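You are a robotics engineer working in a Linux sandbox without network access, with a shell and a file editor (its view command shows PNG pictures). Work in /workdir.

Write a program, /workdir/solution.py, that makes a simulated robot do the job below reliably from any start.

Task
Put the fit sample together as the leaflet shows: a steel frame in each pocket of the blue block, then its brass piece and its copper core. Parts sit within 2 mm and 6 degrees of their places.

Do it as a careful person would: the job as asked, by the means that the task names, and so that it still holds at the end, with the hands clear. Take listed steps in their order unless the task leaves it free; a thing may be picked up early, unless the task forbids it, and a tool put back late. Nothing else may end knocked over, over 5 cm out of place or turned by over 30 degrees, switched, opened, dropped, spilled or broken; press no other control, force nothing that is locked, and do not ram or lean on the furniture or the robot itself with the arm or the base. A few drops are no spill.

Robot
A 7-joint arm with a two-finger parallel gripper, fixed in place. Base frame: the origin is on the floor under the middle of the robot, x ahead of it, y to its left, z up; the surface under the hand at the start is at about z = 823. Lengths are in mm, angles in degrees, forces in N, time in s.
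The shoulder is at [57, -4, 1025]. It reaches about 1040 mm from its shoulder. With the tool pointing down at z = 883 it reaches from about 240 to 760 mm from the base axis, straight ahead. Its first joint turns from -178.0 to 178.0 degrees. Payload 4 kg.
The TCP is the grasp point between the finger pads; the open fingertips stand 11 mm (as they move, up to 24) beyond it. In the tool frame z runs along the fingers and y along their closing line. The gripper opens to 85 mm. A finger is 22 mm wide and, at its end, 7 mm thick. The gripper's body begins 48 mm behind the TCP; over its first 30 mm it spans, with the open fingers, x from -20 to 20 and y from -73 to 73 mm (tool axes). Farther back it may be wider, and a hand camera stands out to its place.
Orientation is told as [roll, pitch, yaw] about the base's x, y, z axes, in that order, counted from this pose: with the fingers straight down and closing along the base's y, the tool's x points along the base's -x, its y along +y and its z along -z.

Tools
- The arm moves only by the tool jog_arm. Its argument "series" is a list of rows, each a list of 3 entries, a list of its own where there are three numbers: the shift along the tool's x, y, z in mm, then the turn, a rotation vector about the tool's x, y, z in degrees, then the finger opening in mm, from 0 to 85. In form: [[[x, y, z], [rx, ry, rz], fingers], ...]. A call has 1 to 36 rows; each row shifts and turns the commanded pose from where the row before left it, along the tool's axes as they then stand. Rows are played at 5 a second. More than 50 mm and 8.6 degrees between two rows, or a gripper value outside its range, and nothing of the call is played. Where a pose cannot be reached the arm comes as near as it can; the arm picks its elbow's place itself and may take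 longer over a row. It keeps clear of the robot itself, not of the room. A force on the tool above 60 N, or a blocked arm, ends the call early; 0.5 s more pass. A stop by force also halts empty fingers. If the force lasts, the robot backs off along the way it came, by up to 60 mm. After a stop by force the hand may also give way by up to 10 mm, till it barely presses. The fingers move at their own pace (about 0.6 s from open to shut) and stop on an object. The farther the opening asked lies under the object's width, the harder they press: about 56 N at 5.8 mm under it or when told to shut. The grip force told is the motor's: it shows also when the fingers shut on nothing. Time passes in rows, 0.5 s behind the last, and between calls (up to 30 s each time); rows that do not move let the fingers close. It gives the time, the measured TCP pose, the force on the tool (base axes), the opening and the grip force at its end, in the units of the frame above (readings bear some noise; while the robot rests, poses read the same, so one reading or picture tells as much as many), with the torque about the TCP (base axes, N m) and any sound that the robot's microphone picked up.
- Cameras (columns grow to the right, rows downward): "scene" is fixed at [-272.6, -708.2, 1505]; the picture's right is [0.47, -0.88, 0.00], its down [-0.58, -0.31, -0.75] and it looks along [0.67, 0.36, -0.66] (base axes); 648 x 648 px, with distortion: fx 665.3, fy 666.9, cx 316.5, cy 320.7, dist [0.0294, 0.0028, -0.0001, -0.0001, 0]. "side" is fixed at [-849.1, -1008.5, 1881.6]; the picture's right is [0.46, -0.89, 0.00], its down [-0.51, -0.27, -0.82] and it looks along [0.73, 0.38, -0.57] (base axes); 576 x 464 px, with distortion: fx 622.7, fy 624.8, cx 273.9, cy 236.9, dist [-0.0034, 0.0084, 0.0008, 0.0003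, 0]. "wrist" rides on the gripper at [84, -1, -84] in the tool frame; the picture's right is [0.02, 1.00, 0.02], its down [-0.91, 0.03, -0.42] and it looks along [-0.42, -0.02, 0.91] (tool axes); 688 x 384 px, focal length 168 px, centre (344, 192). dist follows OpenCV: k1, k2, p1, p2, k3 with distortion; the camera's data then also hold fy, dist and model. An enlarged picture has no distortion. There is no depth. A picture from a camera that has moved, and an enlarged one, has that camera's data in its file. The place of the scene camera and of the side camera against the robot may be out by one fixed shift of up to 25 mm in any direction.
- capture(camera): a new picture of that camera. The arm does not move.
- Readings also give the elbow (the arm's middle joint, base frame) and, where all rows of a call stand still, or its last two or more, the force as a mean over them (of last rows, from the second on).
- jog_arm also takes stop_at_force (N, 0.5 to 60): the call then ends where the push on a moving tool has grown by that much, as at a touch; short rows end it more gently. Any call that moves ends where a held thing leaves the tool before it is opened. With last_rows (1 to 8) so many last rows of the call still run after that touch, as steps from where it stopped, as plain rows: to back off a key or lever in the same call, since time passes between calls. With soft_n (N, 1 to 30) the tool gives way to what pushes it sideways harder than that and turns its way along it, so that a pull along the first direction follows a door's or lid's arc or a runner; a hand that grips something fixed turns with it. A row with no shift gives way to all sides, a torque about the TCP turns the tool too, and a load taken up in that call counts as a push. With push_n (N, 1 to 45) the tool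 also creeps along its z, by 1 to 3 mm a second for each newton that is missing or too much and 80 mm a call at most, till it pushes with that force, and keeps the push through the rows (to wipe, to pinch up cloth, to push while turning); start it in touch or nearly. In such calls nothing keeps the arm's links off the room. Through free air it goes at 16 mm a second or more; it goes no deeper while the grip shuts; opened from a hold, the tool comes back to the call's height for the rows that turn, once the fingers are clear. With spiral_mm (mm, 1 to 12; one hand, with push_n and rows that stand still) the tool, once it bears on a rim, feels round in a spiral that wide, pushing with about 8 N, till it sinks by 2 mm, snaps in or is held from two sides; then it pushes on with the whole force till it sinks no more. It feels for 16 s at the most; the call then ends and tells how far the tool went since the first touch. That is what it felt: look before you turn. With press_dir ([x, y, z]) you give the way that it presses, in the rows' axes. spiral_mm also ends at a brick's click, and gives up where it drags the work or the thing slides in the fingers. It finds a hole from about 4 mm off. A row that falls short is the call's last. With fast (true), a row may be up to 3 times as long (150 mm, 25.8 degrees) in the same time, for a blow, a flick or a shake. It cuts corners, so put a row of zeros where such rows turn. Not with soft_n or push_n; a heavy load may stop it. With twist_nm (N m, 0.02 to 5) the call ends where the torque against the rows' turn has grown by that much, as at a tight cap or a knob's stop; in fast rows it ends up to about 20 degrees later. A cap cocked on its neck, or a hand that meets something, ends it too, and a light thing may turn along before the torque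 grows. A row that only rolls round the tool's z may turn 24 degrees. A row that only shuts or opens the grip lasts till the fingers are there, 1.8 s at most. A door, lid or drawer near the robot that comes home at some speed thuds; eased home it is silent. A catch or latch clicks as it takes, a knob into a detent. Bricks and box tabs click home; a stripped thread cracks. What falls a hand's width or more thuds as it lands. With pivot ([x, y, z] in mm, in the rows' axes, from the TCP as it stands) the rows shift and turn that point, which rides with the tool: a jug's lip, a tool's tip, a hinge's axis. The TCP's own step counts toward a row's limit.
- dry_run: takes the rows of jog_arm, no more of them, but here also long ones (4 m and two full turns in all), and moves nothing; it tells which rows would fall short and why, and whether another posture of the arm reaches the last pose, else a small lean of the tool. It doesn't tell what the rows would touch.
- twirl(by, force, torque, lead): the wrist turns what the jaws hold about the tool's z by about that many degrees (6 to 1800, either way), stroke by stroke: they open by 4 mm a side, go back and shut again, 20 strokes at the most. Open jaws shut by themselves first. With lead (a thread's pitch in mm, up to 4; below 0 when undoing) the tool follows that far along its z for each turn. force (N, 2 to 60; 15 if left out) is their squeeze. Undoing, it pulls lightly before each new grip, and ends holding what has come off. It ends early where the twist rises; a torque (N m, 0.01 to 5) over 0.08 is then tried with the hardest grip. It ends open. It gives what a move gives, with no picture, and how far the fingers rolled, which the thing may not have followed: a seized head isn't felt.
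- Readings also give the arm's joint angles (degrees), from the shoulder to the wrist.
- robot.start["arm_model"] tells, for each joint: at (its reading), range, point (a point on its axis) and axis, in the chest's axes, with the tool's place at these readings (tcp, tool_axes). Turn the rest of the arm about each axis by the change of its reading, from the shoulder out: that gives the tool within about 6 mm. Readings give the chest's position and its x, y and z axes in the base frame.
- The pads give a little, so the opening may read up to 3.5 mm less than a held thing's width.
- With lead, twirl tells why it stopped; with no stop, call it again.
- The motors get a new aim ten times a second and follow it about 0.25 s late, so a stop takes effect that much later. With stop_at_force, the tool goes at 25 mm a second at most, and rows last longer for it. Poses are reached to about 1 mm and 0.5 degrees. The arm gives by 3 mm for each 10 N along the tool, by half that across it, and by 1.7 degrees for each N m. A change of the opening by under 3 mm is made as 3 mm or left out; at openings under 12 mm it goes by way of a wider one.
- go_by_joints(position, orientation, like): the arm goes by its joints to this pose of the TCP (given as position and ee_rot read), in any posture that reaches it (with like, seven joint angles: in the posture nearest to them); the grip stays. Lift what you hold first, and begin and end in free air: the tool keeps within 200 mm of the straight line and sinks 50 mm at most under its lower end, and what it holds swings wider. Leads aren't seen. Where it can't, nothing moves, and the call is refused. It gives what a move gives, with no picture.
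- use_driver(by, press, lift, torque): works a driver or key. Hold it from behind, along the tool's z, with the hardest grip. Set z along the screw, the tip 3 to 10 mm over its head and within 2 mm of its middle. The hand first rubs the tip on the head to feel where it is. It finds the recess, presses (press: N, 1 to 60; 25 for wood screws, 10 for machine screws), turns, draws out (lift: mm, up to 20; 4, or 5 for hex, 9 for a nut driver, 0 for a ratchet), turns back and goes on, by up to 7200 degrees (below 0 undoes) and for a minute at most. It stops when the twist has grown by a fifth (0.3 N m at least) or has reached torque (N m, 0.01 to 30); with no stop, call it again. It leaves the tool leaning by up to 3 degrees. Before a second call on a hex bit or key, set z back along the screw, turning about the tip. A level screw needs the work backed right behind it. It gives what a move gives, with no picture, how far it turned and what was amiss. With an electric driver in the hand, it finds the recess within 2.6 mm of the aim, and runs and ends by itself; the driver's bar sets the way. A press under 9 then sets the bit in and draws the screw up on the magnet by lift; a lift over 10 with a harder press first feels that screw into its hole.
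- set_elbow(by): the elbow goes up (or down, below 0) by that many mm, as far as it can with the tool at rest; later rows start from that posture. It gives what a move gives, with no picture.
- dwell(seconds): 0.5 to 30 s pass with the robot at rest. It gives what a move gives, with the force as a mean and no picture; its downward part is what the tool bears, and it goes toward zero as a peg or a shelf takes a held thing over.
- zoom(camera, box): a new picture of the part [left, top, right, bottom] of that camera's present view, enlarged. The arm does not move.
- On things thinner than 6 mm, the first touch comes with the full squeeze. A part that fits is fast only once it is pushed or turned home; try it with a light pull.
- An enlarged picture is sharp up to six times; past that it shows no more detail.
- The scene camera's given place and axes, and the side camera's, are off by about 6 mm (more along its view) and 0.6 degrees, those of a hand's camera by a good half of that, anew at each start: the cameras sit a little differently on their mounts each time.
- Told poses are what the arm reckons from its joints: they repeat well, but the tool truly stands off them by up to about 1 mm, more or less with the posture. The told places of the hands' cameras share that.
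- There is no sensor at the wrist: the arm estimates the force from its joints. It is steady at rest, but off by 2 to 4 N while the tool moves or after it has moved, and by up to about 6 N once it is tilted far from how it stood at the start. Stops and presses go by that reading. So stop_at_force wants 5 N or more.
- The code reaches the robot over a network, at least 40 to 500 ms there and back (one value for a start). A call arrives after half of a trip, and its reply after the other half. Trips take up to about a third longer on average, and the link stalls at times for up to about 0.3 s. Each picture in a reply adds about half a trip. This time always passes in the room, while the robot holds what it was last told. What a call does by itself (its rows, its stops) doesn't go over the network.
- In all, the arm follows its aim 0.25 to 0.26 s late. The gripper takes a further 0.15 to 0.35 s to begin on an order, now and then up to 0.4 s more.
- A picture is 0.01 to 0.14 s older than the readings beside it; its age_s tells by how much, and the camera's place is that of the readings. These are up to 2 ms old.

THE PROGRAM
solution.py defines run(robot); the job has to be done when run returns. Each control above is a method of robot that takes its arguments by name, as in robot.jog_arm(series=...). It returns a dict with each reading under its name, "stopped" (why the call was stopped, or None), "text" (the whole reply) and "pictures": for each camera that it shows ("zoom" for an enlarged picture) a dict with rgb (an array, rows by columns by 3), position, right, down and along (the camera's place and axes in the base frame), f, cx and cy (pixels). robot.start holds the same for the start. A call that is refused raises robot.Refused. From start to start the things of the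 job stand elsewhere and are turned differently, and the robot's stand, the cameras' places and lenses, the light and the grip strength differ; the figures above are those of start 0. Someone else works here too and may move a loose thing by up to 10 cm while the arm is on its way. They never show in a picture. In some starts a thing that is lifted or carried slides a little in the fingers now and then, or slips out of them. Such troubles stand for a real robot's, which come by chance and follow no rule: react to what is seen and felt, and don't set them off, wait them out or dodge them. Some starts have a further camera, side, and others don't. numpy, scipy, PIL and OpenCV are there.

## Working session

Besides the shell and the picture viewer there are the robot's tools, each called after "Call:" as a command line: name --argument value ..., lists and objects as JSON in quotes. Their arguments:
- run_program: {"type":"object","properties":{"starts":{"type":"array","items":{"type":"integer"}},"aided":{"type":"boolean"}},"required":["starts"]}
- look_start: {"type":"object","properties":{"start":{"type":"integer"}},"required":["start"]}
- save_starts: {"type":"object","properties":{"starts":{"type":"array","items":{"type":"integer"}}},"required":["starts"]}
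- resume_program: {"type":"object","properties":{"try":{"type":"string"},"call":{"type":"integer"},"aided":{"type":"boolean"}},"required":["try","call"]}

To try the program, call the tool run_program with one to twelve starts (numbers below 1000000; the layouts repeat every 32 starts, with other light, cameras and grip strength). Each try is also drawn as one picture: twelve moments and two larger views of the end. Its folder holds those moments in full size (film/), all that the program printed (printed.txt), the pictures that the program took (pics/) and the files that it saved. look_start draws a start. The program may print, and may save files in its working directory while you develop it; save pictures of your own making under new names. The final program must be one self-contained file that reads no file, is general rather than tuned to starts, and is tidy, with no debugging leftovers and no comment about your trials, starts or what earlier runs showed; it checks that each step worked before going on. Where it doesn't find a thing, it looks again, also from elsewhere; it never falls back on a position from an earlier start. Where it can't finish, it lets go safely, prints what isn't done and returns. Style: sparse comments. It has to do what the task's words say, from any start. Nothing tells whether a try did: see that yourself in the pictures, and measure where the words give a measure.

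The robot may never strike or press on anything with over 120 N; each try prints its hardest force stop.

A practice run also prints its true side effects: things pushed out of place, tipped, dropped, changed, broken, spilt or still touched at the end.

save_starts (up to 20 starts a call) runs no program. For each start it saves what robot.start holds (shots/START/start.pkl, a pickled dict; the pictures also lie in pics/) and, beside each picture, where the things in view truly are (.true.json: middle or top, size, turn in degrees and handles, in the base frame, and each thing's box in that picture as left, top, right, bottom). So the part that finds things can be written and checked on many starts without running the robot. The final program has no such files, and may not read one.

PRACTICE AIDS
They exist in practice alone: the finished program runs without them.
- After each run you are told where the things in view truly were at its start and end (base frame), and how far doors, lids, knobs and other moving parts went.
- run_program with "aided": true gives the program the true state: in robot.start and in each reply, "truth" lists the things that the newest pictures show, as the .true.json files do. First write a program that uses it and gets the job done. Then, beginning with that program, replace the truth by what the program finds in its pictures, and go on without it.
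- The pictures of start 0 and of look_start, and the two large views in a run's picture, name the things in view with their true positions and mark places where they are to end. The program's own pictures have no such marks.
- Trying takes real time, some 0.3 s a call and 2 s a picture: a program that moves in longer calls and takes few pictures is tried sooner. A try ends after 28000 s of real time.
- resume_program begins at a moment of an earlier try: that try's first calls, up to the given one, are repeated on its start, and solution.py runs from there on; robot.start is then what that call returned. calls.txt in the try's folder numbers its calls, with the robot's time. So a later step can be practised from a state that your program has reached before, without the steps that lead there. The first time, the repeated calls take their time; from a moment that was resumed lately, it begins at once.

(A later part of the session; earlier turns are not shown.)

View /workdir/runs/025_start207/film.png

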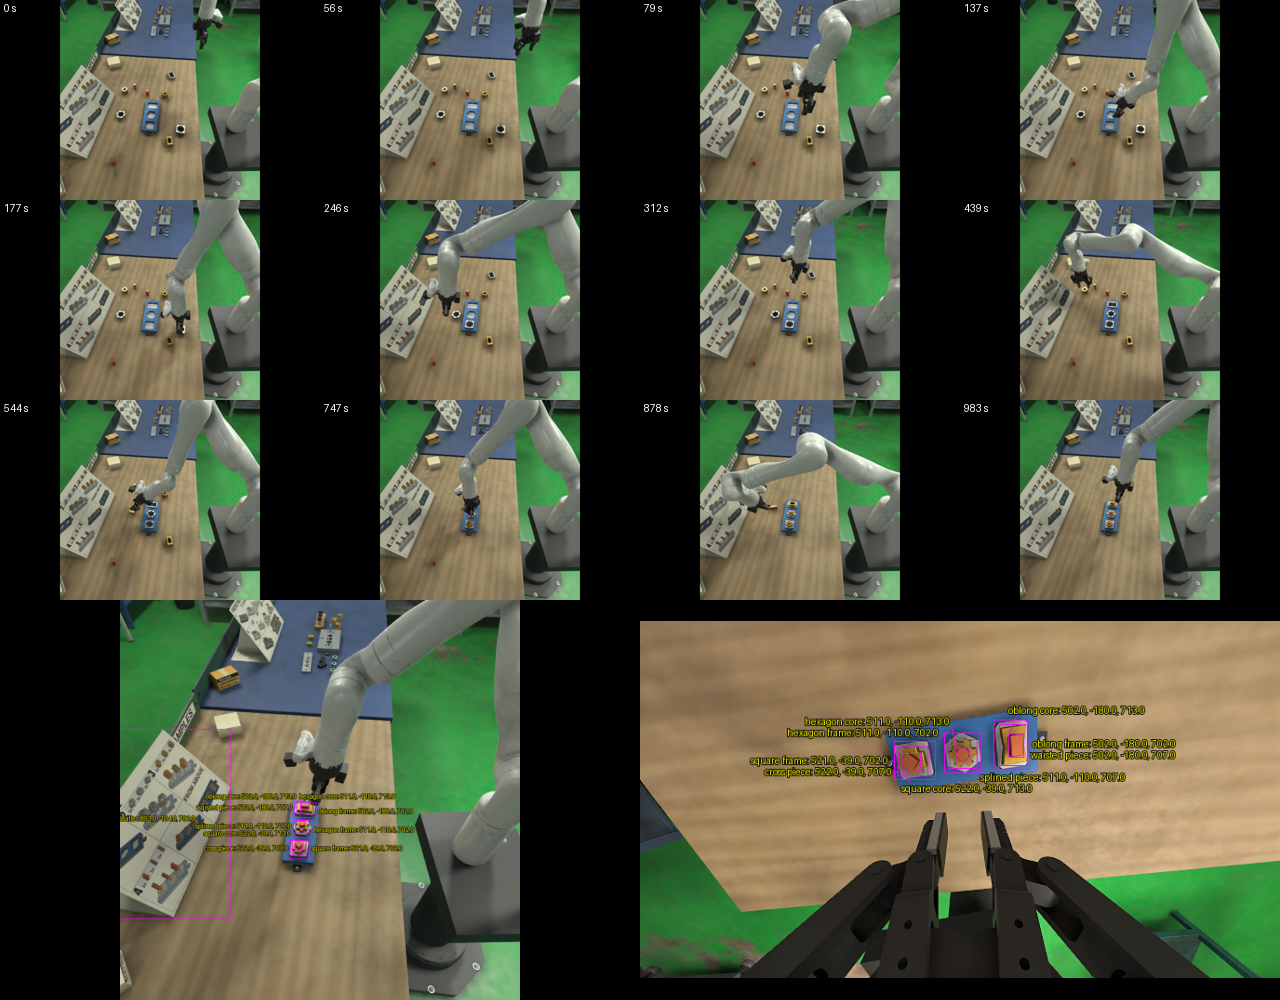

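```bash
cd /workdir && ls runs/025_start207/pics | sed -n '7,12p' && ls runs/025_start207/pics | wc -l && cat > episodes.py <<'EOF'
import sys, glob, re
code = {"jog_arm": "j", "go_by_joints": "g", "zoom": "z", "dwell": "d"}
for d in sorted(glob.glob(f"runs/{sys.argv[1]}_start*")):
    calls = [l.split() for l in open(d + "/calls.txt") if l.strip()]
    s = "".join(code.get(c[3], "?") for c in calls)
    start = s.index("j", 5)
    print(d[-3:], len(s), "first jog", start)
    for m in re.finditer(r"(?:[gd]+z){5,}", s[start:]):
        a = m.start() + start
        print("    search at call", a + 1, calls[a][1], "s views", m.group().count("z"), "before:", s[a - 16:a], "zoom no.", s[:a].count("z"))
EOF
python episodes.py 025
```

```text
004_zoom.json
004_zoom.png
007_zoom.json
007_zoom.png
009_zoom.json
009_zoom.png
346
200 320 first jog 79
201 335 first jog 77
    search at call 140 209.3 s views 10 before: zjjjjjzjjjjzjgzj zoom no. 51
202 473 first jog 77
    search at call 94 163.9 s views 47 before: jgggzjjzjjzggdjj zoom no. 41
    search at call 306 519.1 s views 10 before: ggzjjjjzjjzggdjj zoom no. 115
203 338 first jog 77
    search at call 83 161.2 s views 11 before: zgzgzgzgzgzjggzj zoom no. 39
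204 298 first jog 77
205 378 first jog 77
    search at call 186 246.6 s views 10 before: jjjzjjjjdjdjjdzj zoom no. 58
206 363 first jog 77
    search at call 208 307.7 s views 10 before: zjgzjjjjzjjzgdjj zoom no. 71
207 524 first jog 77
    search at call 119 237.7 s views 10 before: jgzjjjjzjjzggdjj zoom no. 47
    search at call 154 311.7 s views 10 before: zjgzjjjjzjjzgdjj zoom no. 60
    search at call 237 459.1 s views 10 before: zgzjjjjzjjzggdjj zoom no. 85
    search at call 422 781.4 s views 10 before: jgzjjjjzjjzggdjj zoom no. 132
    search at call 458 855.2 s views 10 before: jgzjjjjzjjzggdjj zoom no. 145
208 334 first jog 77
209 474 first jog 77
    search at call 90 203.9 s views 10 before: gzgzjgzjzjjzgdjj zoom no. 41
    search at call 124 282.9 s views 10 before: gzjgzjjjzjjzgdjj zoom no. 54
    search at call 293 596.4 s views 10 before: jjzjjzgggzjggdjj zoom no. 98
210 317 first jog 77
211 393 first jog 77
    search at call 82 147.1 s views 11 before: gzgzgzgzgzgzjgzj zoom no. 39
    search at call 191 303.0 s views 10 before: zgzjjjjzjjzggdjj zoom no. 70
```

```bash
cd /workdir && cat > epi_sheet.py <<'EOF'
import sys, glob, re, cv2, numpy as np
code = {"jog_arm": "j", "go_by_joints": "g", "zoom": "z", "dwell": "d"}
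tiles = []
for d in sorted(glob.glob(f"runs/{sys.argv[1]}_start*")):
    calls = [l.split() for l in open(d + "/calls.txt") if l.strip()]
    s = "".join(code.get(c[3], "?") for c in calls)
    pics = sorted(glob.glob(d + "/pics/*_zoom.png"), key=lambda p: int(p.split("/")[-1].split("_")[0]))
    start = s.index("j", 5)
    for m in re.finditer(r"(?:[gd]+z){5,}", s[start:]):
        a = m.start() + start
        k, n = s[:a].count("z"), m.group().count("z")
        row = [cv2.resize(cv2.imread(pics[i]), (320, 179), interpolation=cv2.INTER_AREA) for i in (k - 1, k + (8 if n < 12 else n - 2))]
        t = np.hstack(row)
        cv2.putText(t, f"{d[-3:]} call {a+1}", (4, 16), 0, 0.55, (0, 255, 255), 2)
        tiles.append(t)
if len(tiles) % 2: tiles.append(tiles[0] * 0)
cv2.imwrite(f"sheet_{sys.argv[1]}.png", np.vstack([np.hstack(tiles[i:i + 2]) for i in range(0, len(tiles), 2)]))
EOF
python epi_sheet.py 025; sed -n 160,190p runs/025_start205/calls.txt | tr '\n' ';'
```

```text
160 217.0 s zoom;161 218.9 s jog_arm;162 220.0 s jog_arm;163 220.1 s zoom;164 221.4 s go_by_joints;165 223.7 s go_by_joints;166 224.7 s go_by_joints;167 224.8 s zoom;168 225.8 s jog_arm;169 227.1 s jog_arm;170 228.1 s jog_arm;171 229.0 s jog_arm;172 230.0 s jog_arm;173 230.1 s zoom;174 231.2 s jog_arm;175 232.2 s jog_arm;176 233.2 s jog_arm;177 234.9 s jog_arm;178 236.0 s dwell;179 237.2 s jog_arm;180 238.2 s dwell;181 240.0 s jog_arm;182 241.4 s jog_arm;183 242.4 s dwell;184 242.5 s zoom;185 244.4 s jog_arm;186 246.6 s go_by_joints;187 246.7 s zoom;188 248.1 s go_by_joints;189 248.1 s zoom;190 250.2 s go_by_joints;
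```

View /workdir/sheet_025.png

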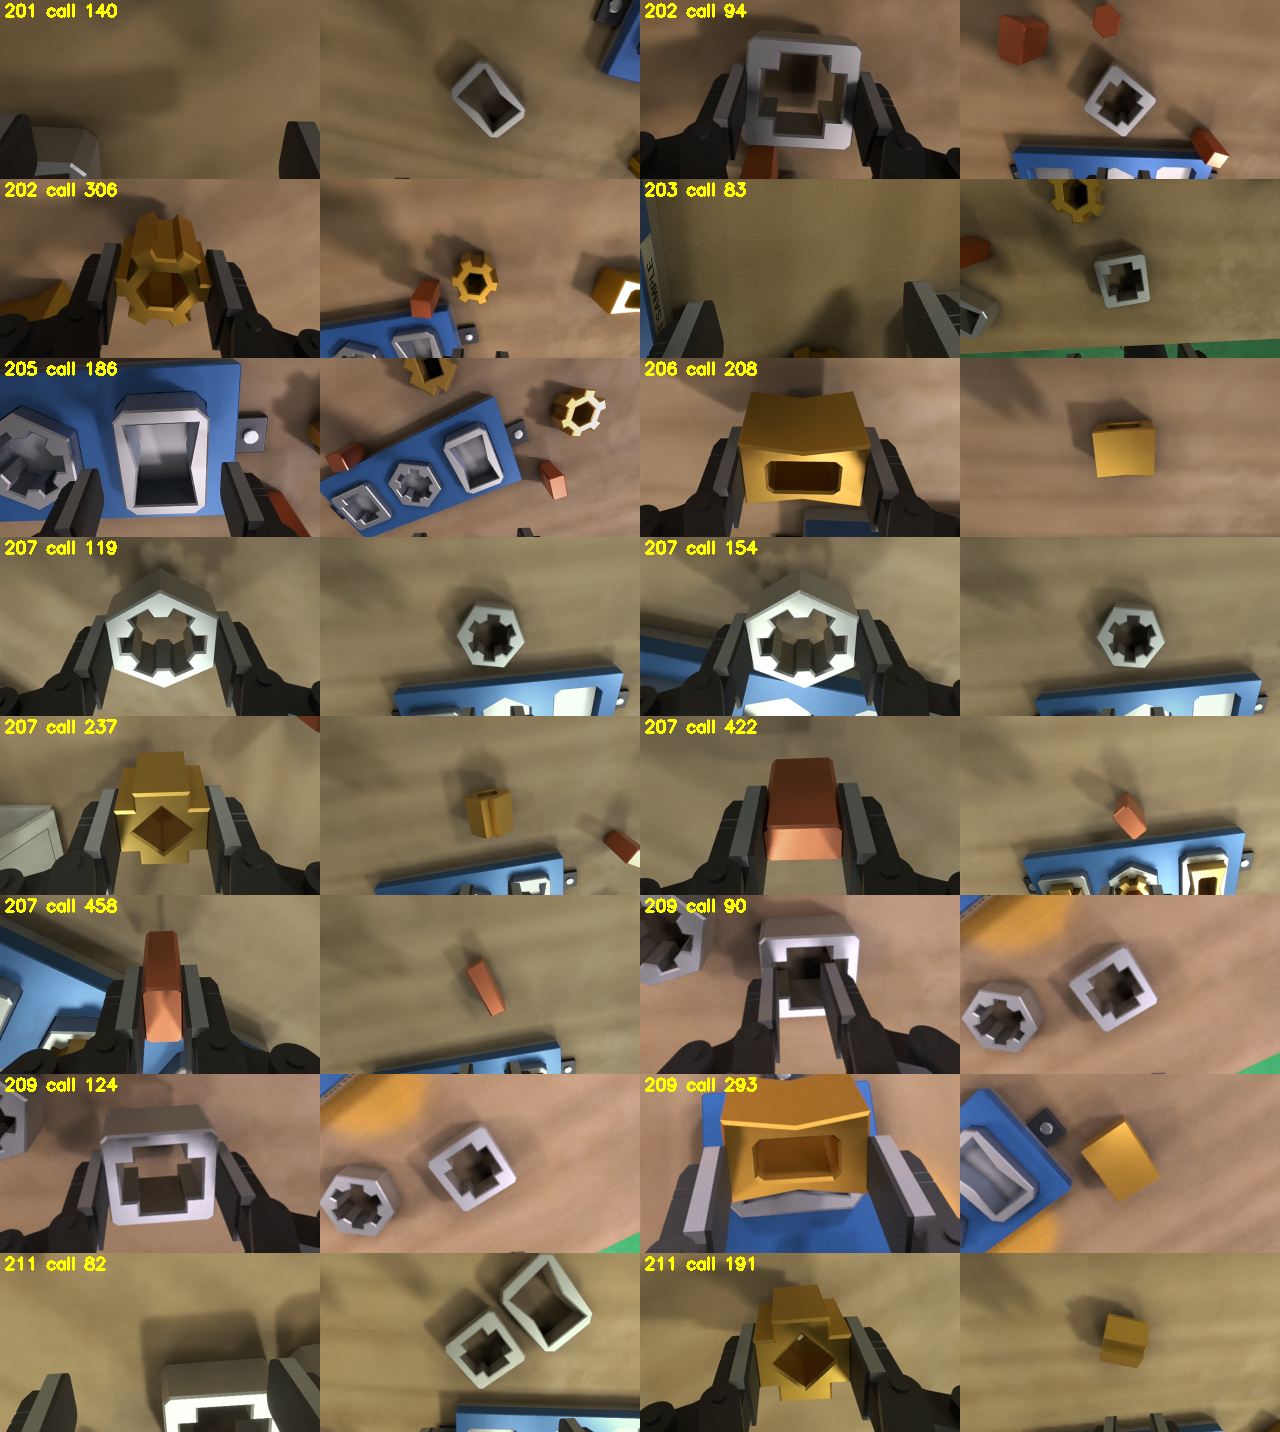

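Call:
run_program --starts '[212,213,214,215,216,217,218,219,220,221]'

```text
start 212: the program ran to its end; ended at 511 s after 322 calls; force stops 0; side effects: none; picture: runs/026_start212/film.png
truly, at the start (base frame, mm): square frame middle [403.0, -509.0, 692.0], turned 58.0 degrees; cross piece middle [517.0, -398.0, 697.0], turned 6.0 degrees; square core middle [125.0, -409.0, 703.0], turned 175.0 degrees; hexagon frame middle [204.0, -278.0, 692.0], turned 71.0 degrees; splined piece middle [249.0, -584.0, 697.0], turned 43.0 degrees; hexagon core middle [282.0, -549.0, 703.0], turned 105.0 degrees; oblong frame middle [347.0, -466.0, 692.0], turned -79.0 degrees; waisted piece middle [117.0, -559.0, 697.0], turned -130.0 degrees; oblong core middle [0.0, -372.0, 703.0], turned 80.0 degrees; leaflet middle [454.0, -672.0, 793.0], turned -143.0 degrees
truly, at the end (base frame, mm): square frame middle [327.0, -361.0, 701.0], turned -143.0 degrees; cross piece middle [327.0, -361.0, 707.0], turned -53.0 degrees; square core middle [328.0, -361.0, 712.0], turned 127.0 degrees; hexagon frame middle [274.0, -402.0, 701.0], turned 98.0 degrees; splined piece middle [274.0, -402.0, 707.0], turned 98.0 degrees; hexagon core middle [274.0, -401.0, 712.0], turned 97.0 degrees; oblong frame middle [223.0, -442.0, 701.0], turned -142.0 degrees; waisted piece middle [223.0, -442.0, 707.0], turned -142.0 degrees; oblong core middle [223.0, -442.0, 712.0], turned 37.0 degrees; leaflet middle [454.0, -672.0, 793.0], turned -143.0 degrees; wire basket middle [572.0, -138.0, 766.0], turned -61.0 degrees
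All nine parts are seen in their places.

start 213: the program ran to its end; ended at 631 s after 407 calls; force stops 0; side effects: none; picture: runs/026_start213/film.png
truly, at the start (base frame, mm): square frame middle [156.0, -608.0, 687.0], turned -138.0 degrees; cross piece middle [462.0, -653.0, 693.0], turned 31.0 degrees; square core middle [624.0, -433.0, 698.0], turned -78.0 degrees; hexagon frame middle [415.0, -333.0, 687.0], turned -127.0 degrees; splined piece middle [637.0, -213.0, 693.0], turned -170.0 degrees; hexagon core middle [266.0, -707.0, 698.0], turned 23.0 degrees; oblong frame middle [529.0, -584.0, 687.0], turned 178.0 degrees; waisted piece middle [348.0, -600.0, 693.0], turned -113.0 degrees; oblong core middle [338.0, -451.0, 698.0], turned -158.0 degrees; large round billet middle [470.0, -160.0, 748.0], turned 172.0 degrees
truly, at the end (base frame, mm): square frame middle [510.0, -422.0, 696.0], turned -131.0 degrees; cross piece middle [510.0, -422.0, 702.0], turned 49.0 degrees; square core middle [510.0, -423.0, 708.0], turned -41.0 degrees; hexagon frame middle [462.0, -477.0, 696.0], turned -131.0 degrees; splined piece middle [462.0, -478.0, 702.0], turned 169.0 degrees; hexagon core middle [462.0, -478.0, 708.0], turned 49.0 degrees; oblong frame middle [415.0, -531.0, 696.0], turned -131.0 degrees; waisted piece middle [414.0, -531.0, 702.0], turned -131.0 degrees; oblong core middle [414.0, -531.0, 708.0], turned -132.0 degrees; large round billet middle [470.0, -160.0, 748.0], turned 172.0 degrees; leaflet middle [774.0, -591.0, 813.0], turned -139.0 degrees
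All nine parts are seen in their places.

start 214: the program ran to its end; ended at 457 s after 312 calls; force stops 0; side effects: none; picture: runs/026_start214/film.png
truly, at the start (base frame, mm): square frame middle [623.0, -275.0, 696.0], turned 131.0 degrees; cross piece middle [465.0, -760.0, 702.0], turned -121.0 degrees; square core middle [365.0, -535.0, 707.0], turned 75.0 degrees; hexagon frame middle [682.0, -49.0, 696.0], turned 169.0 degrees; splined piece middle [331.0, -376.0, 702.0], turned 91.0 degrees; hexagon core middle [402.0, -600.0, 707.0], turned 149.0 degrees; oblong frame middle [549.0, -483.0, 696.0], turned -45.0 degrees; waisted piece middle [812.0, -226.0, 702.0], turned -53.0 degrees; oblong core middle [476.0, -149.0, 707.0], turned 81.0 degrees
truly, at the end (base frame, mm): square frame middle [530.0, -327.0, 705.0], turned 146.0 degrees; cross piece middle [530.0, -327.0, 711.0], turned -124.0 degrees; square core middle [531.0, -327.0, 717.0], turned 55.0 degrees; hexagon frame middle [487.0, -391.0, 705.0], turned 116.0 degrees; splined piece middle [487.0, -391.0, 711.0], turned 116.0 degrees; hexagon core middle [487.0, -391.0, 717.0], turned 176.0 degrees; oblong frame middle [444.0, -454.0, 705.0], turned -124.0 degrees; waisted piece middle [444.0, -454.0, 711.0], turned -124.0 degrees; oblong core middle [444.0, -453.0, 717.0], turned 56.0 degrees
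All nine parts are seen in their places.

start 215: the program ran to its end; ended at 570 s after 398 calls; force stops 0; side effects: none; picture: runs/026_start215/film.png
truly, at the start (base frame, mm): square frame middle [460.0, -564.0, 741.0], turned 57.0 degrees; cross piece middle [547.0, -516.0, 747.0], turned -150.0 degrees; square core middle [-12.0, -683.0, 753.0], turned 172.0 degrees; hexagon frame middle [22.0, -605.0, 741.0], turned -7.0 degrees; splined piece middle [504.0, -285.0, 747.0], turned 159.0 degrees; hexagon core middle [242.0, -640.0, 753.0], turned 46.0 degrees; oblong frame middle [319.0, -674.0, 741.0], turned 48.0 degrees; waisted piece middle [380.0, -499.0, 747.0], turned -69.0 degrees; oblong core middle [263.0, -303.0, 753.0], turned -81.0 degrees
truly, at the end (base frame, mm): square frame middle [337.0, -421.0, 751.0], turned 35.0 degrees; cross piece middle [337.0, -421.0, 757.0], turned 124.0 degrees; square core middle [337.0, -421.0, 763.0], turned 124.0 degrees; hexagon frame middle [276.0, -464.0, 751.0], turned 35.0 degrees; splined piece middle [276.0, -464.0, 757.0], turned 155.0 degrees; hexagon core middle [276.0, -464.0, 763.0], turned 35.0 degrees; oblong frame middle [217.0, -505.0, 751.0], turned 35.0 degrees; waisted piece middle [217.0, -505.0, 757.0], turned -145.0 degrees; oblong core middle [217.0, -505.0, 763.0], turned -145.0 degrees; leaflet middle [490.0, -791.0, 866.0], turned -142.0 degrees
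All nine parts are seen in their places.

start 216: the program ran to its end; ended at 520 s after 359 calls; force stops 0; side effects: none; picture: runs/026_start216/film.png
truly, at the start (base frame, mm): square frame middle [670.0, -213.0, 692.0], turned 123.0 degrees; cross piece middle [568.0, -377.0, 697.0], turned -152.0 degrees; square core middle [632.0, -429.0, 703.0], turned 132.0 degrees; hexagon frame middle [409.0, -108.0, 692.0], turned 78.0 degrees; splined piece middle [293.0, -300.0, 697.0], turned -135.0 degrees; hexagon core middle [465.0, -17.0, 703.0], turned -151.0 degrees; oblong frame middle [428.0, -217.0, 692.0], turned -165.0 degrees; waisted piece middle [811.0, -137.0, 697.0], turned -114.0 degrees; oblong core middle [611.0, -184.0, 703.0], turned -29.0 degrees; cutting gel tub middle [267.0, -479.0, 732.0], turned -37.0 degrees
truly, at the end (base frame, mm): square frame middle [536.0, -213.0, 701.0], turned 143.0 degrees; cross piece middle [536.0, -213.0, 707.0], turned -127.0 degrees; square core middle [536.0, -213.0, 712.0], turned 53.0 degrees; hexagon frame middle [491.0, -272.0, 701.0], turned 53.0 degrees; splined piece middle [491.0, -272.0, 707.0], turned -127.0 degrees; hexagon core middle [491.0, -272.0, 712.0], turned -127.0 degrees; oblong frame middle [448.0, -330.0, 701.0], turned -127.0 degrees; waisted piece middle [448.0, -330.0, 707.0], turned -127.0 degrees; oblong core middle [448.0, -329.0, 712.0], turned -127.0 degrees; cutting gel tub middle [267.0, -479.0, 732.0], turned -37.0 degrees; leaflet middle [746.0, -530.0, 802.0], turned -126.0 degrees
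All nine parts are seen in their places.

start 217: the program ran to its end; ended at 770 s after 440 calls; force stops 0; side effects: none; picture: runs/026_start217/film.png
truly, at the start (base frame, mm): square frame middle [130.0, -596.0, 657.0], turned 100.0 degrees; cross piece middle [481.0, -502.0, 663.0], turned -106.0 degrees; square core middle [270.0, -588.0, 668.0], turned 52.0 degrees; hexagon frame middle [222.0, -357.0, 657.0], turned -155.0 degrees; splined piece middle [557.0, -261.0, 663.0], turned -137.0 degrees; hexagon core middle [626.0, -433.0, 668.0], turned -23.0 degrees; oblong frame middle [295.0, -282.0, 657.0], turned 115.0 degrees; waisted piece middle [170.0, -506.0, 663.0], turned 29.0 degrees; oblong core middle [214.0, -614.0, 668.0], turned 65.0 degrees; mixing beaker middle [-79.0, -658.0, 707.0], turned -91.0 degrees
truly, at the end (base frame, mm): square frame middle [401.0, -404.0, 666.0], turned 130.0 degrees; cross piece middle [401.0, -404.0, 672.0], turned -140.0 degrees; square core middle [401.0, -404.0, 677.0], turned 41.0 degrees; hexagon frame middle [348.0, -449.0, 666.0], turned -140.0 degrees; splined piece middle [348.0, -449.0, 672.0], turned 100.0 degrees; hexagon core middle [348.0, -449.0, 677.0], turned -80.0 degrees; oblong frame middle [297.0, -491.0, 666.0], turned 40.0 degrees; waisted piece middle [297.0, -491.0, 672.0], turned 40.0 degrees; oblong core middle [297.0, -491.0, 677.0], turned -141.0 degrees; leaflet middle [593.0, -694.0, 771.0], turned -139.0 degrees
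All nine parts are seen in their places.

start 218: the program ran to its end; ended at 436 s after 327 calls; force stops 0; side effects: none; picture: runs/026_start218/film.png
truly, at the start (base frame, mm): square frame middle [127.0, -684.0, 908.0], turned 75.0 degrees; cross piece middle [319.0, -514.0, 915.0], turned -172.0 degrees; square core middle [196.0, -607.0, 922.0], turned 11.0 degrees; hexagon frame middle [109.0, -528.0, 908.0], turned 70.0 degrees; splined piece middle [483.0, -176.0, 915.0], turned -58.0 degrees; hexagon core middle [238.0, -617.0, 922.0], turned -129.0 degrees; oblong frame middle [578.0, -401.0, 908.0], turned 148.0 degrees; waisted piece middle [485.0, -349.0, 915.0], turned 49.0 degrees; oblong core middle [401.0, -315.0, 922.0], turned 151.0 degrees
truly, at the end (base frame, mm): square frame middle [369.0, -371.0, 920.0], turned 36.0 degrees; cross piece middle [369.0, -371.0, 927.0], turned -144.0 degrees; square core middle [369.0, -371.0, 934.0], turned 36.0 degrees; hexagon frame middle [307.0, -417.0, 920.0], turned 97.0 degrees; splined piece middle [308.0, -417.0, 927.0], turned -83.0 degrees; hexagon core middle [308.0, -417.0, 934.0], turned -143.0 degrees; oblong frame middle [247.0, -462.0, 920.0], turned 36.0 degrees; waisted piece middle [247.0, -462.0, 927.0], turned 37.0 degrees; oblong core middle [247.0, -461.0, 934.0], turned -144.0 degrees; leaflet middle [567.0, -711.0, 1052.0], turned -148.0 degrees
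All nine parts are seen in their places.

start 219: the program ran to its end; ended at 513 s after 375 calls; force stops 0; side effects: none; picture: runs/026_start219/film.png
truly, at the start (base frame, mm): square frame middle [122.0, -599.0, 671.0], turned 167.0 degrees; cross piece middle [484.0, -576.0, 676.0], turned 47.0 degrees; square core middle [688.0, -309.0, 681.0], turned -141.0 degrees; hexagon frame middle [258.0, -388.0, 671.0], turned 67.0 degrees; splined piece middle [393.0, -390.0, 676.0], turned -35.0 degrees; hexagon core middle [599.0, -353.0, 681.0], turned -67.0 degrees; oblong frame middle [534.0, -348.0, 671.0], turned 172.0 degrees; waisted piece middle [339.0, -592.0, 676.0], turned -9.0 degrees; oblong core middle [380.0, -287.0, 681.0], turned -33.0 degrees
truly, at the end (base frame, mm): square frame middle [463.0, -430.0, 680.0], turned -140.0 degrees; cross piece middle [463.0, -430.0, 685.0], turned 40.0 degrees; square core middle [463.0, -430.0, 690.0], turned -140.0 degrees; hexagon frame middle [411.0, -474.0, 680.0], turned 100.0 degrees; splined piece middle [411.0, -474.0, 685.0], turned -20.0 degrees; hexagon core middle [411.0, -474.0, 690.0], turned -80.0 degrees; oblong frame middle [360.0, -516.0, 680.0], turned -140.0 degrees; waisted piece middle [360.0, -516.0, 685.0], turned 40.0 degrees; oblong core middle [360.0, -516.0, 690.0], turned -141.0 degrees; leaflet middle [642.0, -685.0, 775.0], turned -143.0 degrees
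All nine parts are seen in their places.

start 220: the program ran to its end; ended at 963 s after 463 calls; force stops 0; side effects: none; picture: runs/026_start220/film.png
truly, at the start (base frame, mm): square frame middle [623.0, -641.0, 683.0], turned 9.0 degrees; cross piece middle [698.0, -314.0, 689.0], turned 121.0 degrees; square core middle [611.0, -430.0, 694.0], turned 173.0 degrees; hexagon frame middle [541.0, -722.0, 683.0], turned 51.0 degrees; splined piece middle [519.0, -292.0, 689.0], turned -116.0 degrees; hexagon core middle [372.0, -508.0, 694.0], turned 54.0 degrees; oblong frame middle [462.0, -585.0, 683.0], turned -155.0 degrees; waisted piece middle [584.0, -480.0, 689.0], turned -134.0 degrees; oblong core middle [270.0, -455.0, 694.0], turned 10.0 degrees; large round billet middle [347.0, -308.0, 739.0], turned -80.0 degrees
truly, at the end (base frame, mm): square frame middle [720.0, -651.0, 683.0], turned 12.0 degrees; cross piece middle [698.0, -314.0, 689.0], turned 121.0 degrees; square core middle [611.0, -430.0, 694.0], turned 173.0 degrees; hexagon frame middle [535.0, -426.0, 692.0], turned 107.0 degrees; splined piece middle [519.0, -292.0, 689.0], turned -116.0 degrees; hexagon core middle [372.0, -508.0, 694.0], turned 54.0 degrees; oblong frame middle [486.0, -480.0, 692.0], turned -133.0 degrees; waisted piece middle [584.0, -480.0, 689.0], turned -134.0 degrees; oblong core middle [270.0, -455.0, 694.0], turned 10.0 degrees; large round billet middle [347.0, -308.0, 739.0], turned -80.0 degrees; cutting gel tub middle [758.0, -463.0, 726.0], turned 56.0 degrees
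Stopped: a step of the leaflet could not be finished.
Not done, not seen in place: square frame, cross piece, splined piece, waisted piece, square core, hexagon core, oblong core.

start 221: the program ran to its end; ended at 422 s after 313 calls; force stops 0; side effects: none; picture: runs/026_start221/film.png
truly, at the start (base frame, mm): square frame middle [624.0, -209.0, 720.0], turned 3.0 degrees; cross piece middle [337.0, -645.0, 726.0], turned -99.0 degrees; square core middle [542.0, -243.0, 732.0], turned 13.0 degrees; hexagon frame middle [467.0, -479.0, 720.0], turned 101.0 degrees; splined piece middle [305.0, -349.0, 726.0], turned -174.0 degrees; hexagon core middle [248.0, -563.0, 732.0], turned 74.0 degrees; oblong frame middle [554.0, -119.0, 720.0], turned 164.0 degrees; waisted piece middle [399.0, -515.0, 726.0], turned -70.0 degrees; oblong core middle [150.0, -380.0, 732.0], turned -53.0 degrees; filter carton middle [108.0, -712.0, 780.0], turned -30.0 degrees
truly, at the end (base frame, mm): square frame middle [447.0, -331.0, 730.0], turned 53.0 degrees; cross piece middle [447.0, -330.0, 735.0], turned -37.0 degrees; square core middle [447.0, -330.0, 741.0], turned -36.0 degrees; hexagon frame middle [403.0, -389.0, 730.0], turned 172.0 degrees; splined piece middle [402.0, -389.0, 735.0], turned -128.0 degrees; hexagon core middle [402.0, -389.0, 741.0], turned 53.0 degrees; oblong frame middle [359.0, -445.0, 730.0], turned 52.0 degrees; waisted piece middle [359.0, -446.0, 735.0], turned -128.0 degrees; oblong core middle [359.0, -446.0, 741.0], turned 52.0 degrees; way oil bottle middle [381.0, -87.0, 800.0], turned -28.0 degrees; leaflet middle [697.0, -574.0, 838.0], turned -124.0 degrees
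All nine parts are seen in their places.
```

View /workdir/runs/026_start220/film.png

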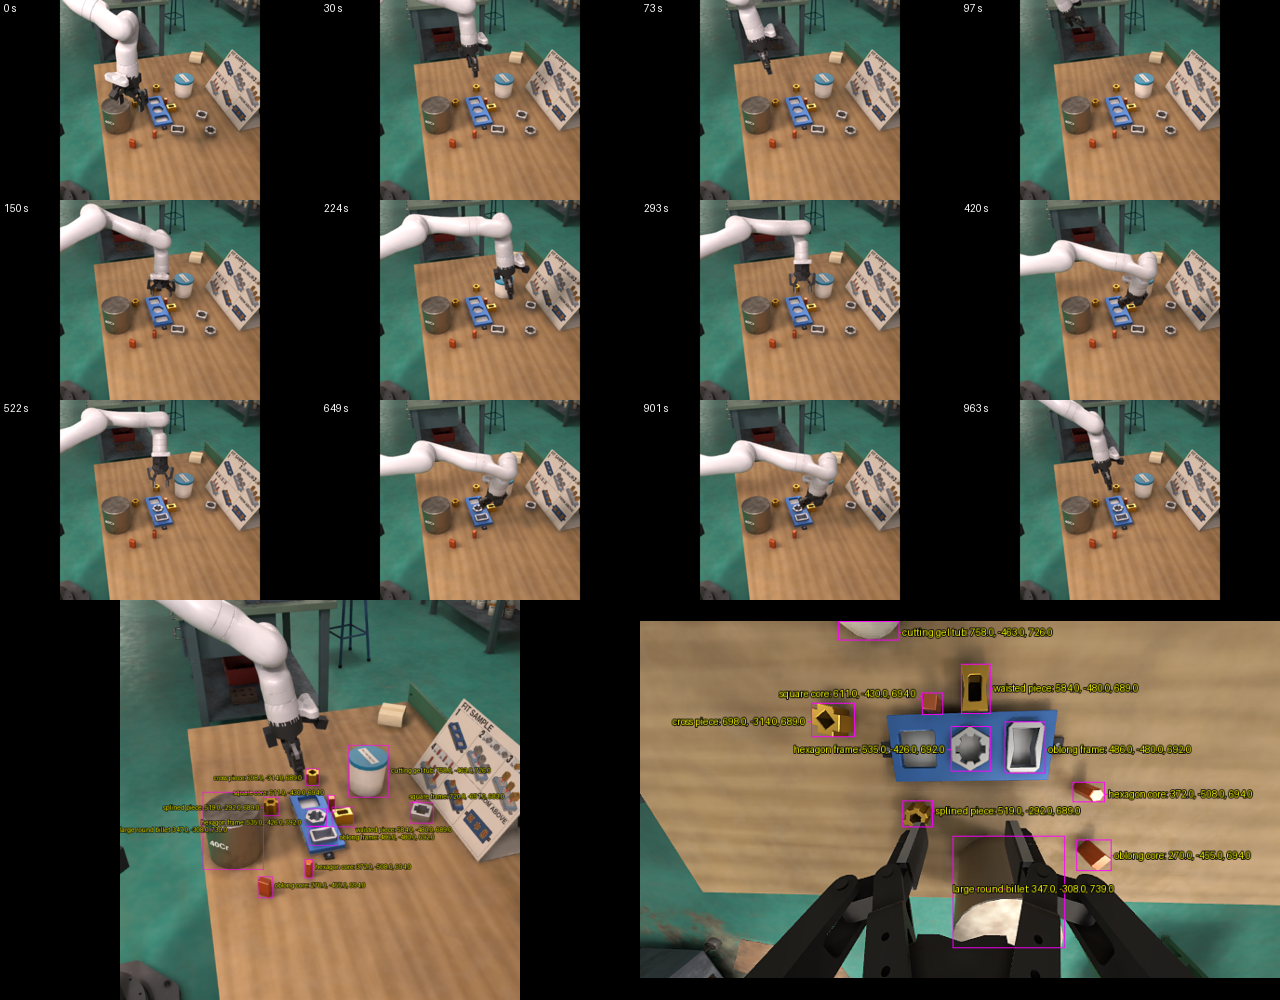

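```bash
cd /workdir && python episodes.py 026; python - <<'EOF'
code = {"jog_arm": "j", "go_by_joints": "g", "zoom": "z", "dwell": "d"}
calls = [l.split() for l in open("runs/026_start220/calls.txt") if l.strip()]
print("".join(code.get(c[3], "?") for c in calls))
EOF
cat src/e_debug.py; cat build.py; cat dev.py; cat t17.py
```

```text
212 322 first jog 77
    search at call 127 226.2 s views 10 before: gggzjjzjjjjzjgzj zoom no. 51
213 407 first jog 77
    search at call 173 284.6 s views 10 before: jjjzgzjjzjjzgdjj zoom no. 59
    search at call 329 509.1 s views 10 before: jgzjjjjzjjzggdjj zoom no. 99
214 312 first jog 77
215 398 first jog 77
    search at call 148 218.8 s views 10 before: zjjjjjzjjjdjjjdj zoom no. 55
    search at call 213 311.2 s views 10 before: jgzjjjjzjjzggdjj zoom no. 75
    search at call 299 435.9 s views 10 before: jgzjjjjzjjzggdjj zoom no. 100
216 359 first jog 79
    search at call 228 325.1 s views 10 before: jgzjjjjzjjzggdjj zoom no. 71
217 439 first jog 77
    search at call 193 331.6 s views 10 before: jzjgzjjzjjzggdjj zoom no. 65
    search at call 248 430.4 s views 10 before: jjjzjgzjzjjzgdjj zoom no. 84
    search at call 352 610.4 s views 10 before: jjzjgzjzjjzggdjj zoom no. 115
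218 327 first jog 77
219 375 first jog 77
    search at call 296 392.3 s views 10 before: jzjgzjjzjjzggdjj zoom no. 89
220 463 first jog 78
    search at call 87 172.5 s views 10 before: gzgzgzgzjggggdzj zoom no. 39
    search at call 111 224.3 s views 10 before: zgzgzgzgggzgzgzj zoom no. 49
    search at call 134 273.8 s views 10 before: zgzgzgzgggzgzgzj zoom no. 59
    search at call 157 325.0 s views 10 before: zgzgzgzgggzgzgzj zoom no. 69
    search at call 181 377.9 s views 11 before: gzgdzgzgggzgzgzj zoom no. 79
    search at call 254 503.2 s views 10 before: zjjzggzjjzjjjjzj zoom no. 101
    search at call 277 552.7 s views 10 before: zgzgzgzgggzgzgzj zoom no. 111
    search at call 300 602.4 s views 10 before: zgzgzgzgggzgzgzj zoom no. 121
    search at call 324 656.0 s views 10 before: zgzgzgzgggzgzgzj zoom no. 131
    search at call 347 707.3 s views 10 before: zgzgzgzgggzgzgzj zoom no. 141
    search at call 370 758.4 s views 10 before: zgzgzgzgggzgzgzj zoom no. 151
    search at call 393 810.0 s views 10 before: zgzgzgzgggzgzgzj zoom no. 161
    search at call 416 860.9 s views 10 before: zgzgzgzgggzgzgzj zoom no. 171
    search at call 439 911.0 s views 10 before: zgzgzgzgggzgzgzj zoom no. 181
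221 313 first jog 79
jgzgzgzgzgzgzgzgzgzgzgzgzgzgzgzgzgzgzgzgzgzgzgzgzgzgzgzgzgzgzgzgzgzggzgzgzgzgzjggggdzjgzgzgdzgzgzgzgzgggzgzgzjgzgzgzgzgzgzgzgggzgzgzjgzgzgzgzgzgzgzgggzgzgzjgzgzgzgzgzgdzgzgggzgzgzjgzgzgdzgzgzgzgzgggzgzgzgzjzjjzgdggzjjjjjzjjdjdjjzgggzjjjjzjjzggzjjzjjjjzjgzgzgzgzgzgzgzgggzgzgzjgzgzgzgzgzgzgzgggzgzgzjgzgzgdzgzgzgzgzgggzgzgzjgzgzgzgzgzgzgzgggzgzgzjgzgzgzgzgzgzgzgggzgzgzjgzgzgzgzgzgzgzgggzgzgzjgzgzgzgzgzgzgzgggzgzgzjgzgzgzgzgzgzgzgggzgzgzjgzgzgzgzgzgzgzgggzgzgzjjg
import pickle as _pickle
_LOG = []
_TRACE = []
np.set_printoptions(precision=2, suppress=True, linewidth=200, legacy="1.25")


def trace(*a):
    def short(x):
        if isinstance(x, dict) and "joint angles" in x:
            known = ("stopped", "text", "clock", "position", "ee_rot", "contact_force", "ft_torque", "grip_width", "grasp_force", "joint angles", "elbow", "chest position", "chest axes", "pictures", "truth", "joints allow a turn about the tool's z of")
            return f"t{x['clock']} F{x['contact_force']} T{x['ft_torque']} w{x['grip_width']} g{x['grasp_force']} q{[round(q) for q in x['joint angles']]} {x['stopped'] or ''} { {k: v for k, v in x.items() if k not in known} or ''}"
        return "%.2f" % x if isinstance(x, float) else str(x)
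    _TRACE.append(" ".join(map(short, a)))


def keep(reply, arm):
    _LOG.append(dict(reply, name=str(len(_LOG)), pose=arm.reading, mount=arm.mount.copy()))
    trace("picture", len(_LOG) - 1)


_MARKS = []


def mark(tag, *bodies):
    names = {id(s): n for n, s in dict(SHAPES, block=BLOCK).items()}
    _MARKS.append((len(_LOG) - 1, tag, [(names[id(b.shape)], b.p, b.R, b.scale) for b in bodies if b is not None]))


def dump():
    _pickle.dump(_LOG, open("log.pkl", "wb"))
    _pickle.dump(_MARKS, open("marks.pkl", "wb"))
    import resource
    trace("memory", resource.getrusage(0).ru_maxrss >> 10, "cpu", resource.getrusage(0).ru_utime, resource.getrlimit(resource.RLIMIT_AS), resource.getrlimit(resource.RLIMIT_CPU))
    open("trace.txt", "w").write("\n".join(_TRACE) + "\n")


import sys,glob,re,dis,builtins,types,ast
mode=sys.argv[1] if len(sys.argv)>1 else 'dev'
files=sorted(glob.glob('/workdir/src/*.py'))
if mode=='final': files=[f for f in files if 'debug' not in f]
elif mode!='dev': files.append(f'/workdir/{mode}.py')
s=''.join(open(f).read() for f in files)
if mode=='final':
    s=s.replace('        finally:\n            dump()\n','')
    s=re.sub(r'(?m)^ *(trace\(|keep\(reply|mark\(|self\.solid = ).*\n','',s)
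m=types.ModuleType('sol'); sys.modules['sol']=m; code=compile(s,'solution.py','exec'); exec(code,m.__dict__)
used=set()
def walk(c):
    for i in dis.get_instructions(c):
        if i.opname.startswith('LOAD_') and isinstance(i.argval,str): used.add(i.argval)
        if i.opname=='LOAD_GLOBAL' and i.argval not in m.__dict__ and not hasattr(builtins,i.argval): print('UNDEFINED',i.argval,c.co_name)
    for k in c.co_consts:
        if isinstance(k,types.CodeType): walk(k)
walk(code)
tree=ast.parse(s)
defs={n.name for n in ast.walk(tree) if isinstance(n,(ast.FunctionDef,ast.ClassDef))}
stored={n.attr for n in ast.walk(tree) if isinstance(n,ast.Attribute) and isinstance(n.ctx,ast.Store)}|{n.id for n in ast.walk(tree) if isinstance(n,ast.Name) and isinstance(n.ctx,ast.Store)}
for n in ast.walk(tree):
    if isinstance(n,ast.Attribute) and isinstance(n.value,ast.Name) and n.value.id in('self','arm') and n.attr not in defs|stored: print('NO ATTR',n.attr,n.lineno)
print('unused',[n for n in defs|{k for k in m.__dict__ if not k.startswith('_')} if n not in used and not n.startswith('__') and n!='run'])
if mode=='final': print('long',[i+1 for i,l in enumerate(s.splitlines()) if len(l)>120])
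open('/workdir/solution.py','w').write(s); print(len(s.splitlines()),'lines')
import glob,pickle,time,sys,os
for _f in sorted(glob.glob('/workdir/src/[a-y]_*.py')): exec(compile(open(_f).read(),_f,'exec'))
from montage import montage
np.set_printoptions(precision=2,suppress=True,linewidth=200)
TRUTH=pickle.load(open('/workdir/my/truth.pkl','rb'))
def pose_of_(r): return np.array(r['position']),Rotation.from_euler('xyz',r['ee_rot'],degrees=True).as_matrix()@TOOL_DOWN
def load(run,mount):
    out=[]
    for r in pickle.load(open(f'/workdir/runs/{run}/log.pkl','rb')):
        if r['name']=='start': continue
        v=View(list(r['pictures'].values())[0],mount,finger_boxes(pose_of_(r['pose']),r['pose']['grip_width'])); v.name=r['name']; v.pose=pose_of_(r['pose']); v.reading=r['pose']; out.append(v)
    return out
def draw(v,bodies,others=(),k=2,crop=None,fine=True,gamma=0.7):
    im=cv2.resize((255*(v.rgb[...,::-1]/255.)**gamma).astype('u1'),None,fx=k,fy=k,interpolation=cv2.INTER_CUBIC)
    for b,col in zip(bodies,itertools.cycle([(0,0,255),(0,255,0),(255,0,255),(255,255,0)])):
        _,px,_=v.visible(b,b.shape.fine if fine else b.shape.coarse,[o for o in (*bodies,*others) if o is not b])
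        for q in px: cv2.circle(im,tuple((((q+.5)*k-.5)*16).astype(int)),12,col,-1,cv2.LINE_AA,4)
    if crop:
        c=(v.project(bodies[0].p)*k).astype(int); r=int(crop*v.density(bodies[0].p)*k)
        im=cv2.getRectSubPix(im,(2*r,2*r),(float(c[0]),float(c[1])))
    return im
TRACE=_TRACE
def loadrun(run):
    L=pickle.load(open(f'/workdir/runs/{run}/log.pkl','rb')); M=pickle.load(open(f'/workdir/runs/{run}/marks.pkl','rb'))
    mount=L[-1]['mount'].copy(); V=[]; T={}
    for r in L:
        v=View(r['pictures']['zoom'],mount,finger_boxes(pose_of_(r['pose']),r['pose']['grip_width'])); v.pose=pose_of_(r['pose']); v.reading=r['pose']; v.truth={t['name']:t for t in r.get('truth',[])}; V.append(v)
        for n,t in v.truth.items(): T.setdefault(n,t)
    S=dict(SHAPES,block=BLOCK)
    M=[(i,tag,[Body(S[n],p,R,sc) for n,p,R,sc in bs]) for i,tag,bs in M]
    return V,M,T
def offline(run,first=7):
    import re
    st=int(re.findall(r'start(\d+)',run)[0])%32
    V,M,T=loadrun(run)
    class Rb: start=pickle.load(open(f'/workdir/shots/{st}/start.pkl','rb'))
    j=Job(Rb); j.block=[m for m in M if m[1]=='block'][-1][2][0]
    return j,V,M,T
def show_map(j,out,margin=2,extra=None):
    r=j.relief(margin); im=cv2.applyColorMap(np.clip((r.heights-j.table)*1.2,0,255).astype('u1'),cv2.COLORMAP_TURBO)
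    for P in extra or []:
        for c in r.cells(P): im[c[1],c[0]]=255
    im=im[150:-150,150:-150][::-1]
    if out: cv2.imwrite(out,im)
    return im
from dev import *
def rebuild(run):
    j,V,M,T=offline(run)
    L=pickle.load(open(f'runs/{run}/log.pkl','rb'))
    k=[i for i,tag,_ in M if tag=='block'][0]+1
    m2=V[0].mount.copy(); V[0].mount[:]=L[k+1]['mount']; b2=j.block; j.block=[m for m in M if m[1]=='block'][0][2][0]
    j.read_survey([V[k:k+8],V[k+8:k+16],V[k+16:k+25]])
    j.block=b2; V[0].mount[:]=m2; j.arm.mount[:]=m2
    j.area = cv2.convexHull(np.float32(np.vstack([body.corners()[:, :2] for body in j.bodies()])))
    return j,V,M,T
if __name__=='__main__':
    j,V,M,T=rebuild(sys.argv[1])
    i,_,(b,)=[m for m in M if m[1]=='found'][-1]
    j.arm.reading=V[i].reading
    for n in PLACES:
        if n!='square core': j.parts[n]=j.goal(n,j.parts[n]); j.seated.add(n)
    j.parts['square core']=b
    name='square core'; reliefs=(j.relief(2,name),j.relief(7,name))
    for off in (0,6,-6,12,-12):
        G=j.grasps(name,off,reliefs,False); print(off,len(G),[(round(heading_of(g.pose[1])),round(g.cost)) for g in G[:10]])
    print(len(j.free_spots(name)))
    r=reliefs[0]; c=r.cells(b.p[None])[0]
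    im=cv2.applyColorMap(np.clip((r.heights-j.table)*1.5,0,255).astype('u1'),cv2.COLORMAP_TURBO)
    for q in r.cells(b.world(b.shape.coarse[0])): im[q[1],q[0]]=255
    im=cv2.resize(im[c[1]-60:c[1]+60,c[0]-100:c[0]+100][::-1],(688,384),interpolation=cv2.INTER_NEAREST)
    montage([draw(v,[b]+j.bodies(name)[:1],k=1,fine=False) for v in V[i-2:i+1]]+[im],'my/m.png',2,688,384)
```

```bash
cd /workdir && cp solution.py final_v1.py && cp -r src src_v1 && python build.py dev
```

```text
unused []
1548 lines
```

Call:
run_program --starts '[220]' --aided true

```text
start 220: the program ran to its end; ended at 607 s after 392 calls; force stops 0; side effects: none; picture: runs/027_start220/film.png
truly, at the start (base frame, mm): square frame middle [623.0, -641.0, 683.0], turned 9.0 degrees; cross piece middle [698.0, -314.0, 689.0], turned 121.0 degrees; square core middle [611.0, -430.0, 694.0], turned 173.0 degrees; hexagon frame middle [541.0, -722.0, 683.0], turned 51.0 degrees; splined piece middle [519.0, -292.0, 689.0], turned -116.0 degrees; hexagon core middle [372.0, -508.0, 694.0], turned 54.0 degrees; oblong frame middle [462.0, -585.0, 683.0], turned -155.0 degrees; waisted piece middle [584.0, -480.0, 689.0], turned -134.0 degrees; oblong core middle [270.0, -455.0, 694.0], turned 10.0 degrees; large round billet middle [347.0, -308.0, 739.0], turned -80.0 degrees
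truly, at the end (base frame, mm): square frame middle [588.0, -371.0, 692.0], turned 47.0 degrees; cross piece middle [588.0, -371.0, 698.0], turned 137.0 degrees; square core middle [588.0, -371.0, 703.0], turned -133.0 degrees; hexagon frame middle [536.0, -426.0, 692.0], turned 107.0 degrees; splined piece middle [536.0, -426.0, 698.0], turned -133.0 degrees; hexagon core middle [536.0, -426.0, 703.0], turned 46.0 degrees; oblong frame middle [485.0, -480.0, 692.0], turned -133.0 degrees; waisted piece middle [486.0, -480.0, 698.0], turned -133.0 degrees; oblong core middle [486.0, -480.0, 703.0], turned 47.0 degrees; large round billet middle [347.0, -308.0, 739.0], turned -80.0 degrees; cutting gel tub middle [758.0, -463.0, 726.0], turned 56.0 degrees
All nine parts are seen in their places.
```

```bash
cd /workdir && ls; python brief.py 027; grep -nE "found|lost|grasp|Trouble|trouble" runs/027_start220/trace.txt | cut -c1-220 | head -12
```

```text
brief.py
build.py
chaos.py
collect.py
dev.py
e.py
ed.py
epi_sheet.py
episodes.py
exp1.py
exp2.py
exp3.py
final_v1.py
geo.py
lib0.py
montage.py
moves.py
my
pics
rect.py
runs
sheet_025.png
shots
solution.py
src
src_v1
start0
summ.py
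t0.py
t1.py
t10.py
t11.py
t12.py
t13.py
t14.py
t15.py
t16.py
t17.py
t18.py
t19.py
t2.py
t20.py
t21.py
t3.py
t4.py
t5.py
t6.py
t7.py
t8.py
t9.py
verdict.py
027_start220 splined piece: touch; square core: touch; hexagon core: touch
97:grasp 8 53.79 46.12 51.73 67.73 [-0. 40.  0.] [-39.35  80.23   0.    39.82  45.4   37.1  -73.49]
106:grasp 8 55.49 47.83 51.73 67.73 [-0. 40. -0.] [-39.42  79.97   0.    40.44  45.57  36.5  -73.35]
171:grasp 16 53.53 37.96 51.73 67.73 [-0. 30.  0.] [-60.18  83.03   0.    26.47 -15.01  43.12  29.22]
181:grasp 16 54.36 38.83 51.73 67.73 [ 0. 30. -0.] [-60.15  83.     0.    26.56 -15.02  43.06  29.23]
230:grasp 32 7.22 2.59 45.76 61.76 [0. 0. 0.] [-55.5   78.13   0.    30.16  -0.    71.71  -9.01]
236:grasp 32 7.65 3.04 45.76 61.76 [0. 0. 0.] [-55.45  78.04   0.    30.39  -0.    71.57  -9.06]
291:grasp 39 22.91 7.33 37.81 53.81 [ 0.  0. -0.] [-26.25  77.82   0.    29.46  -0.    72.71  57.59]
297:grasp 39 23.90 8.29 37.81 53.81 [0. 0. 0.] [-26.24  77.71   0.    29.71   0.    72.58  57.67]
341:grasp 63 9.45 0.55 39.80 55.80 [0. 0. 0.] [-32.47  55.33   0.    85.65  -0.    39.01   6.56]
347:grasp 65 9.90 0.99 39.80 55.80 [0. 0. 0.] [-32.44  55.34   0.    85.71  -0.    38.95   6.72]
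417:grasp 8 25.89 15.13 29.38 45.38 [ 0. 15. -0.] [-42.39  64.52   0.    63.73   0.5   36.76  -1.52]
423:grasp 8 26.68 15.95 29.38 45.38 [-0. 15. -0.] [-42.37  64.5    0.    63.77   0.56  36.74  -1.7 ]
```

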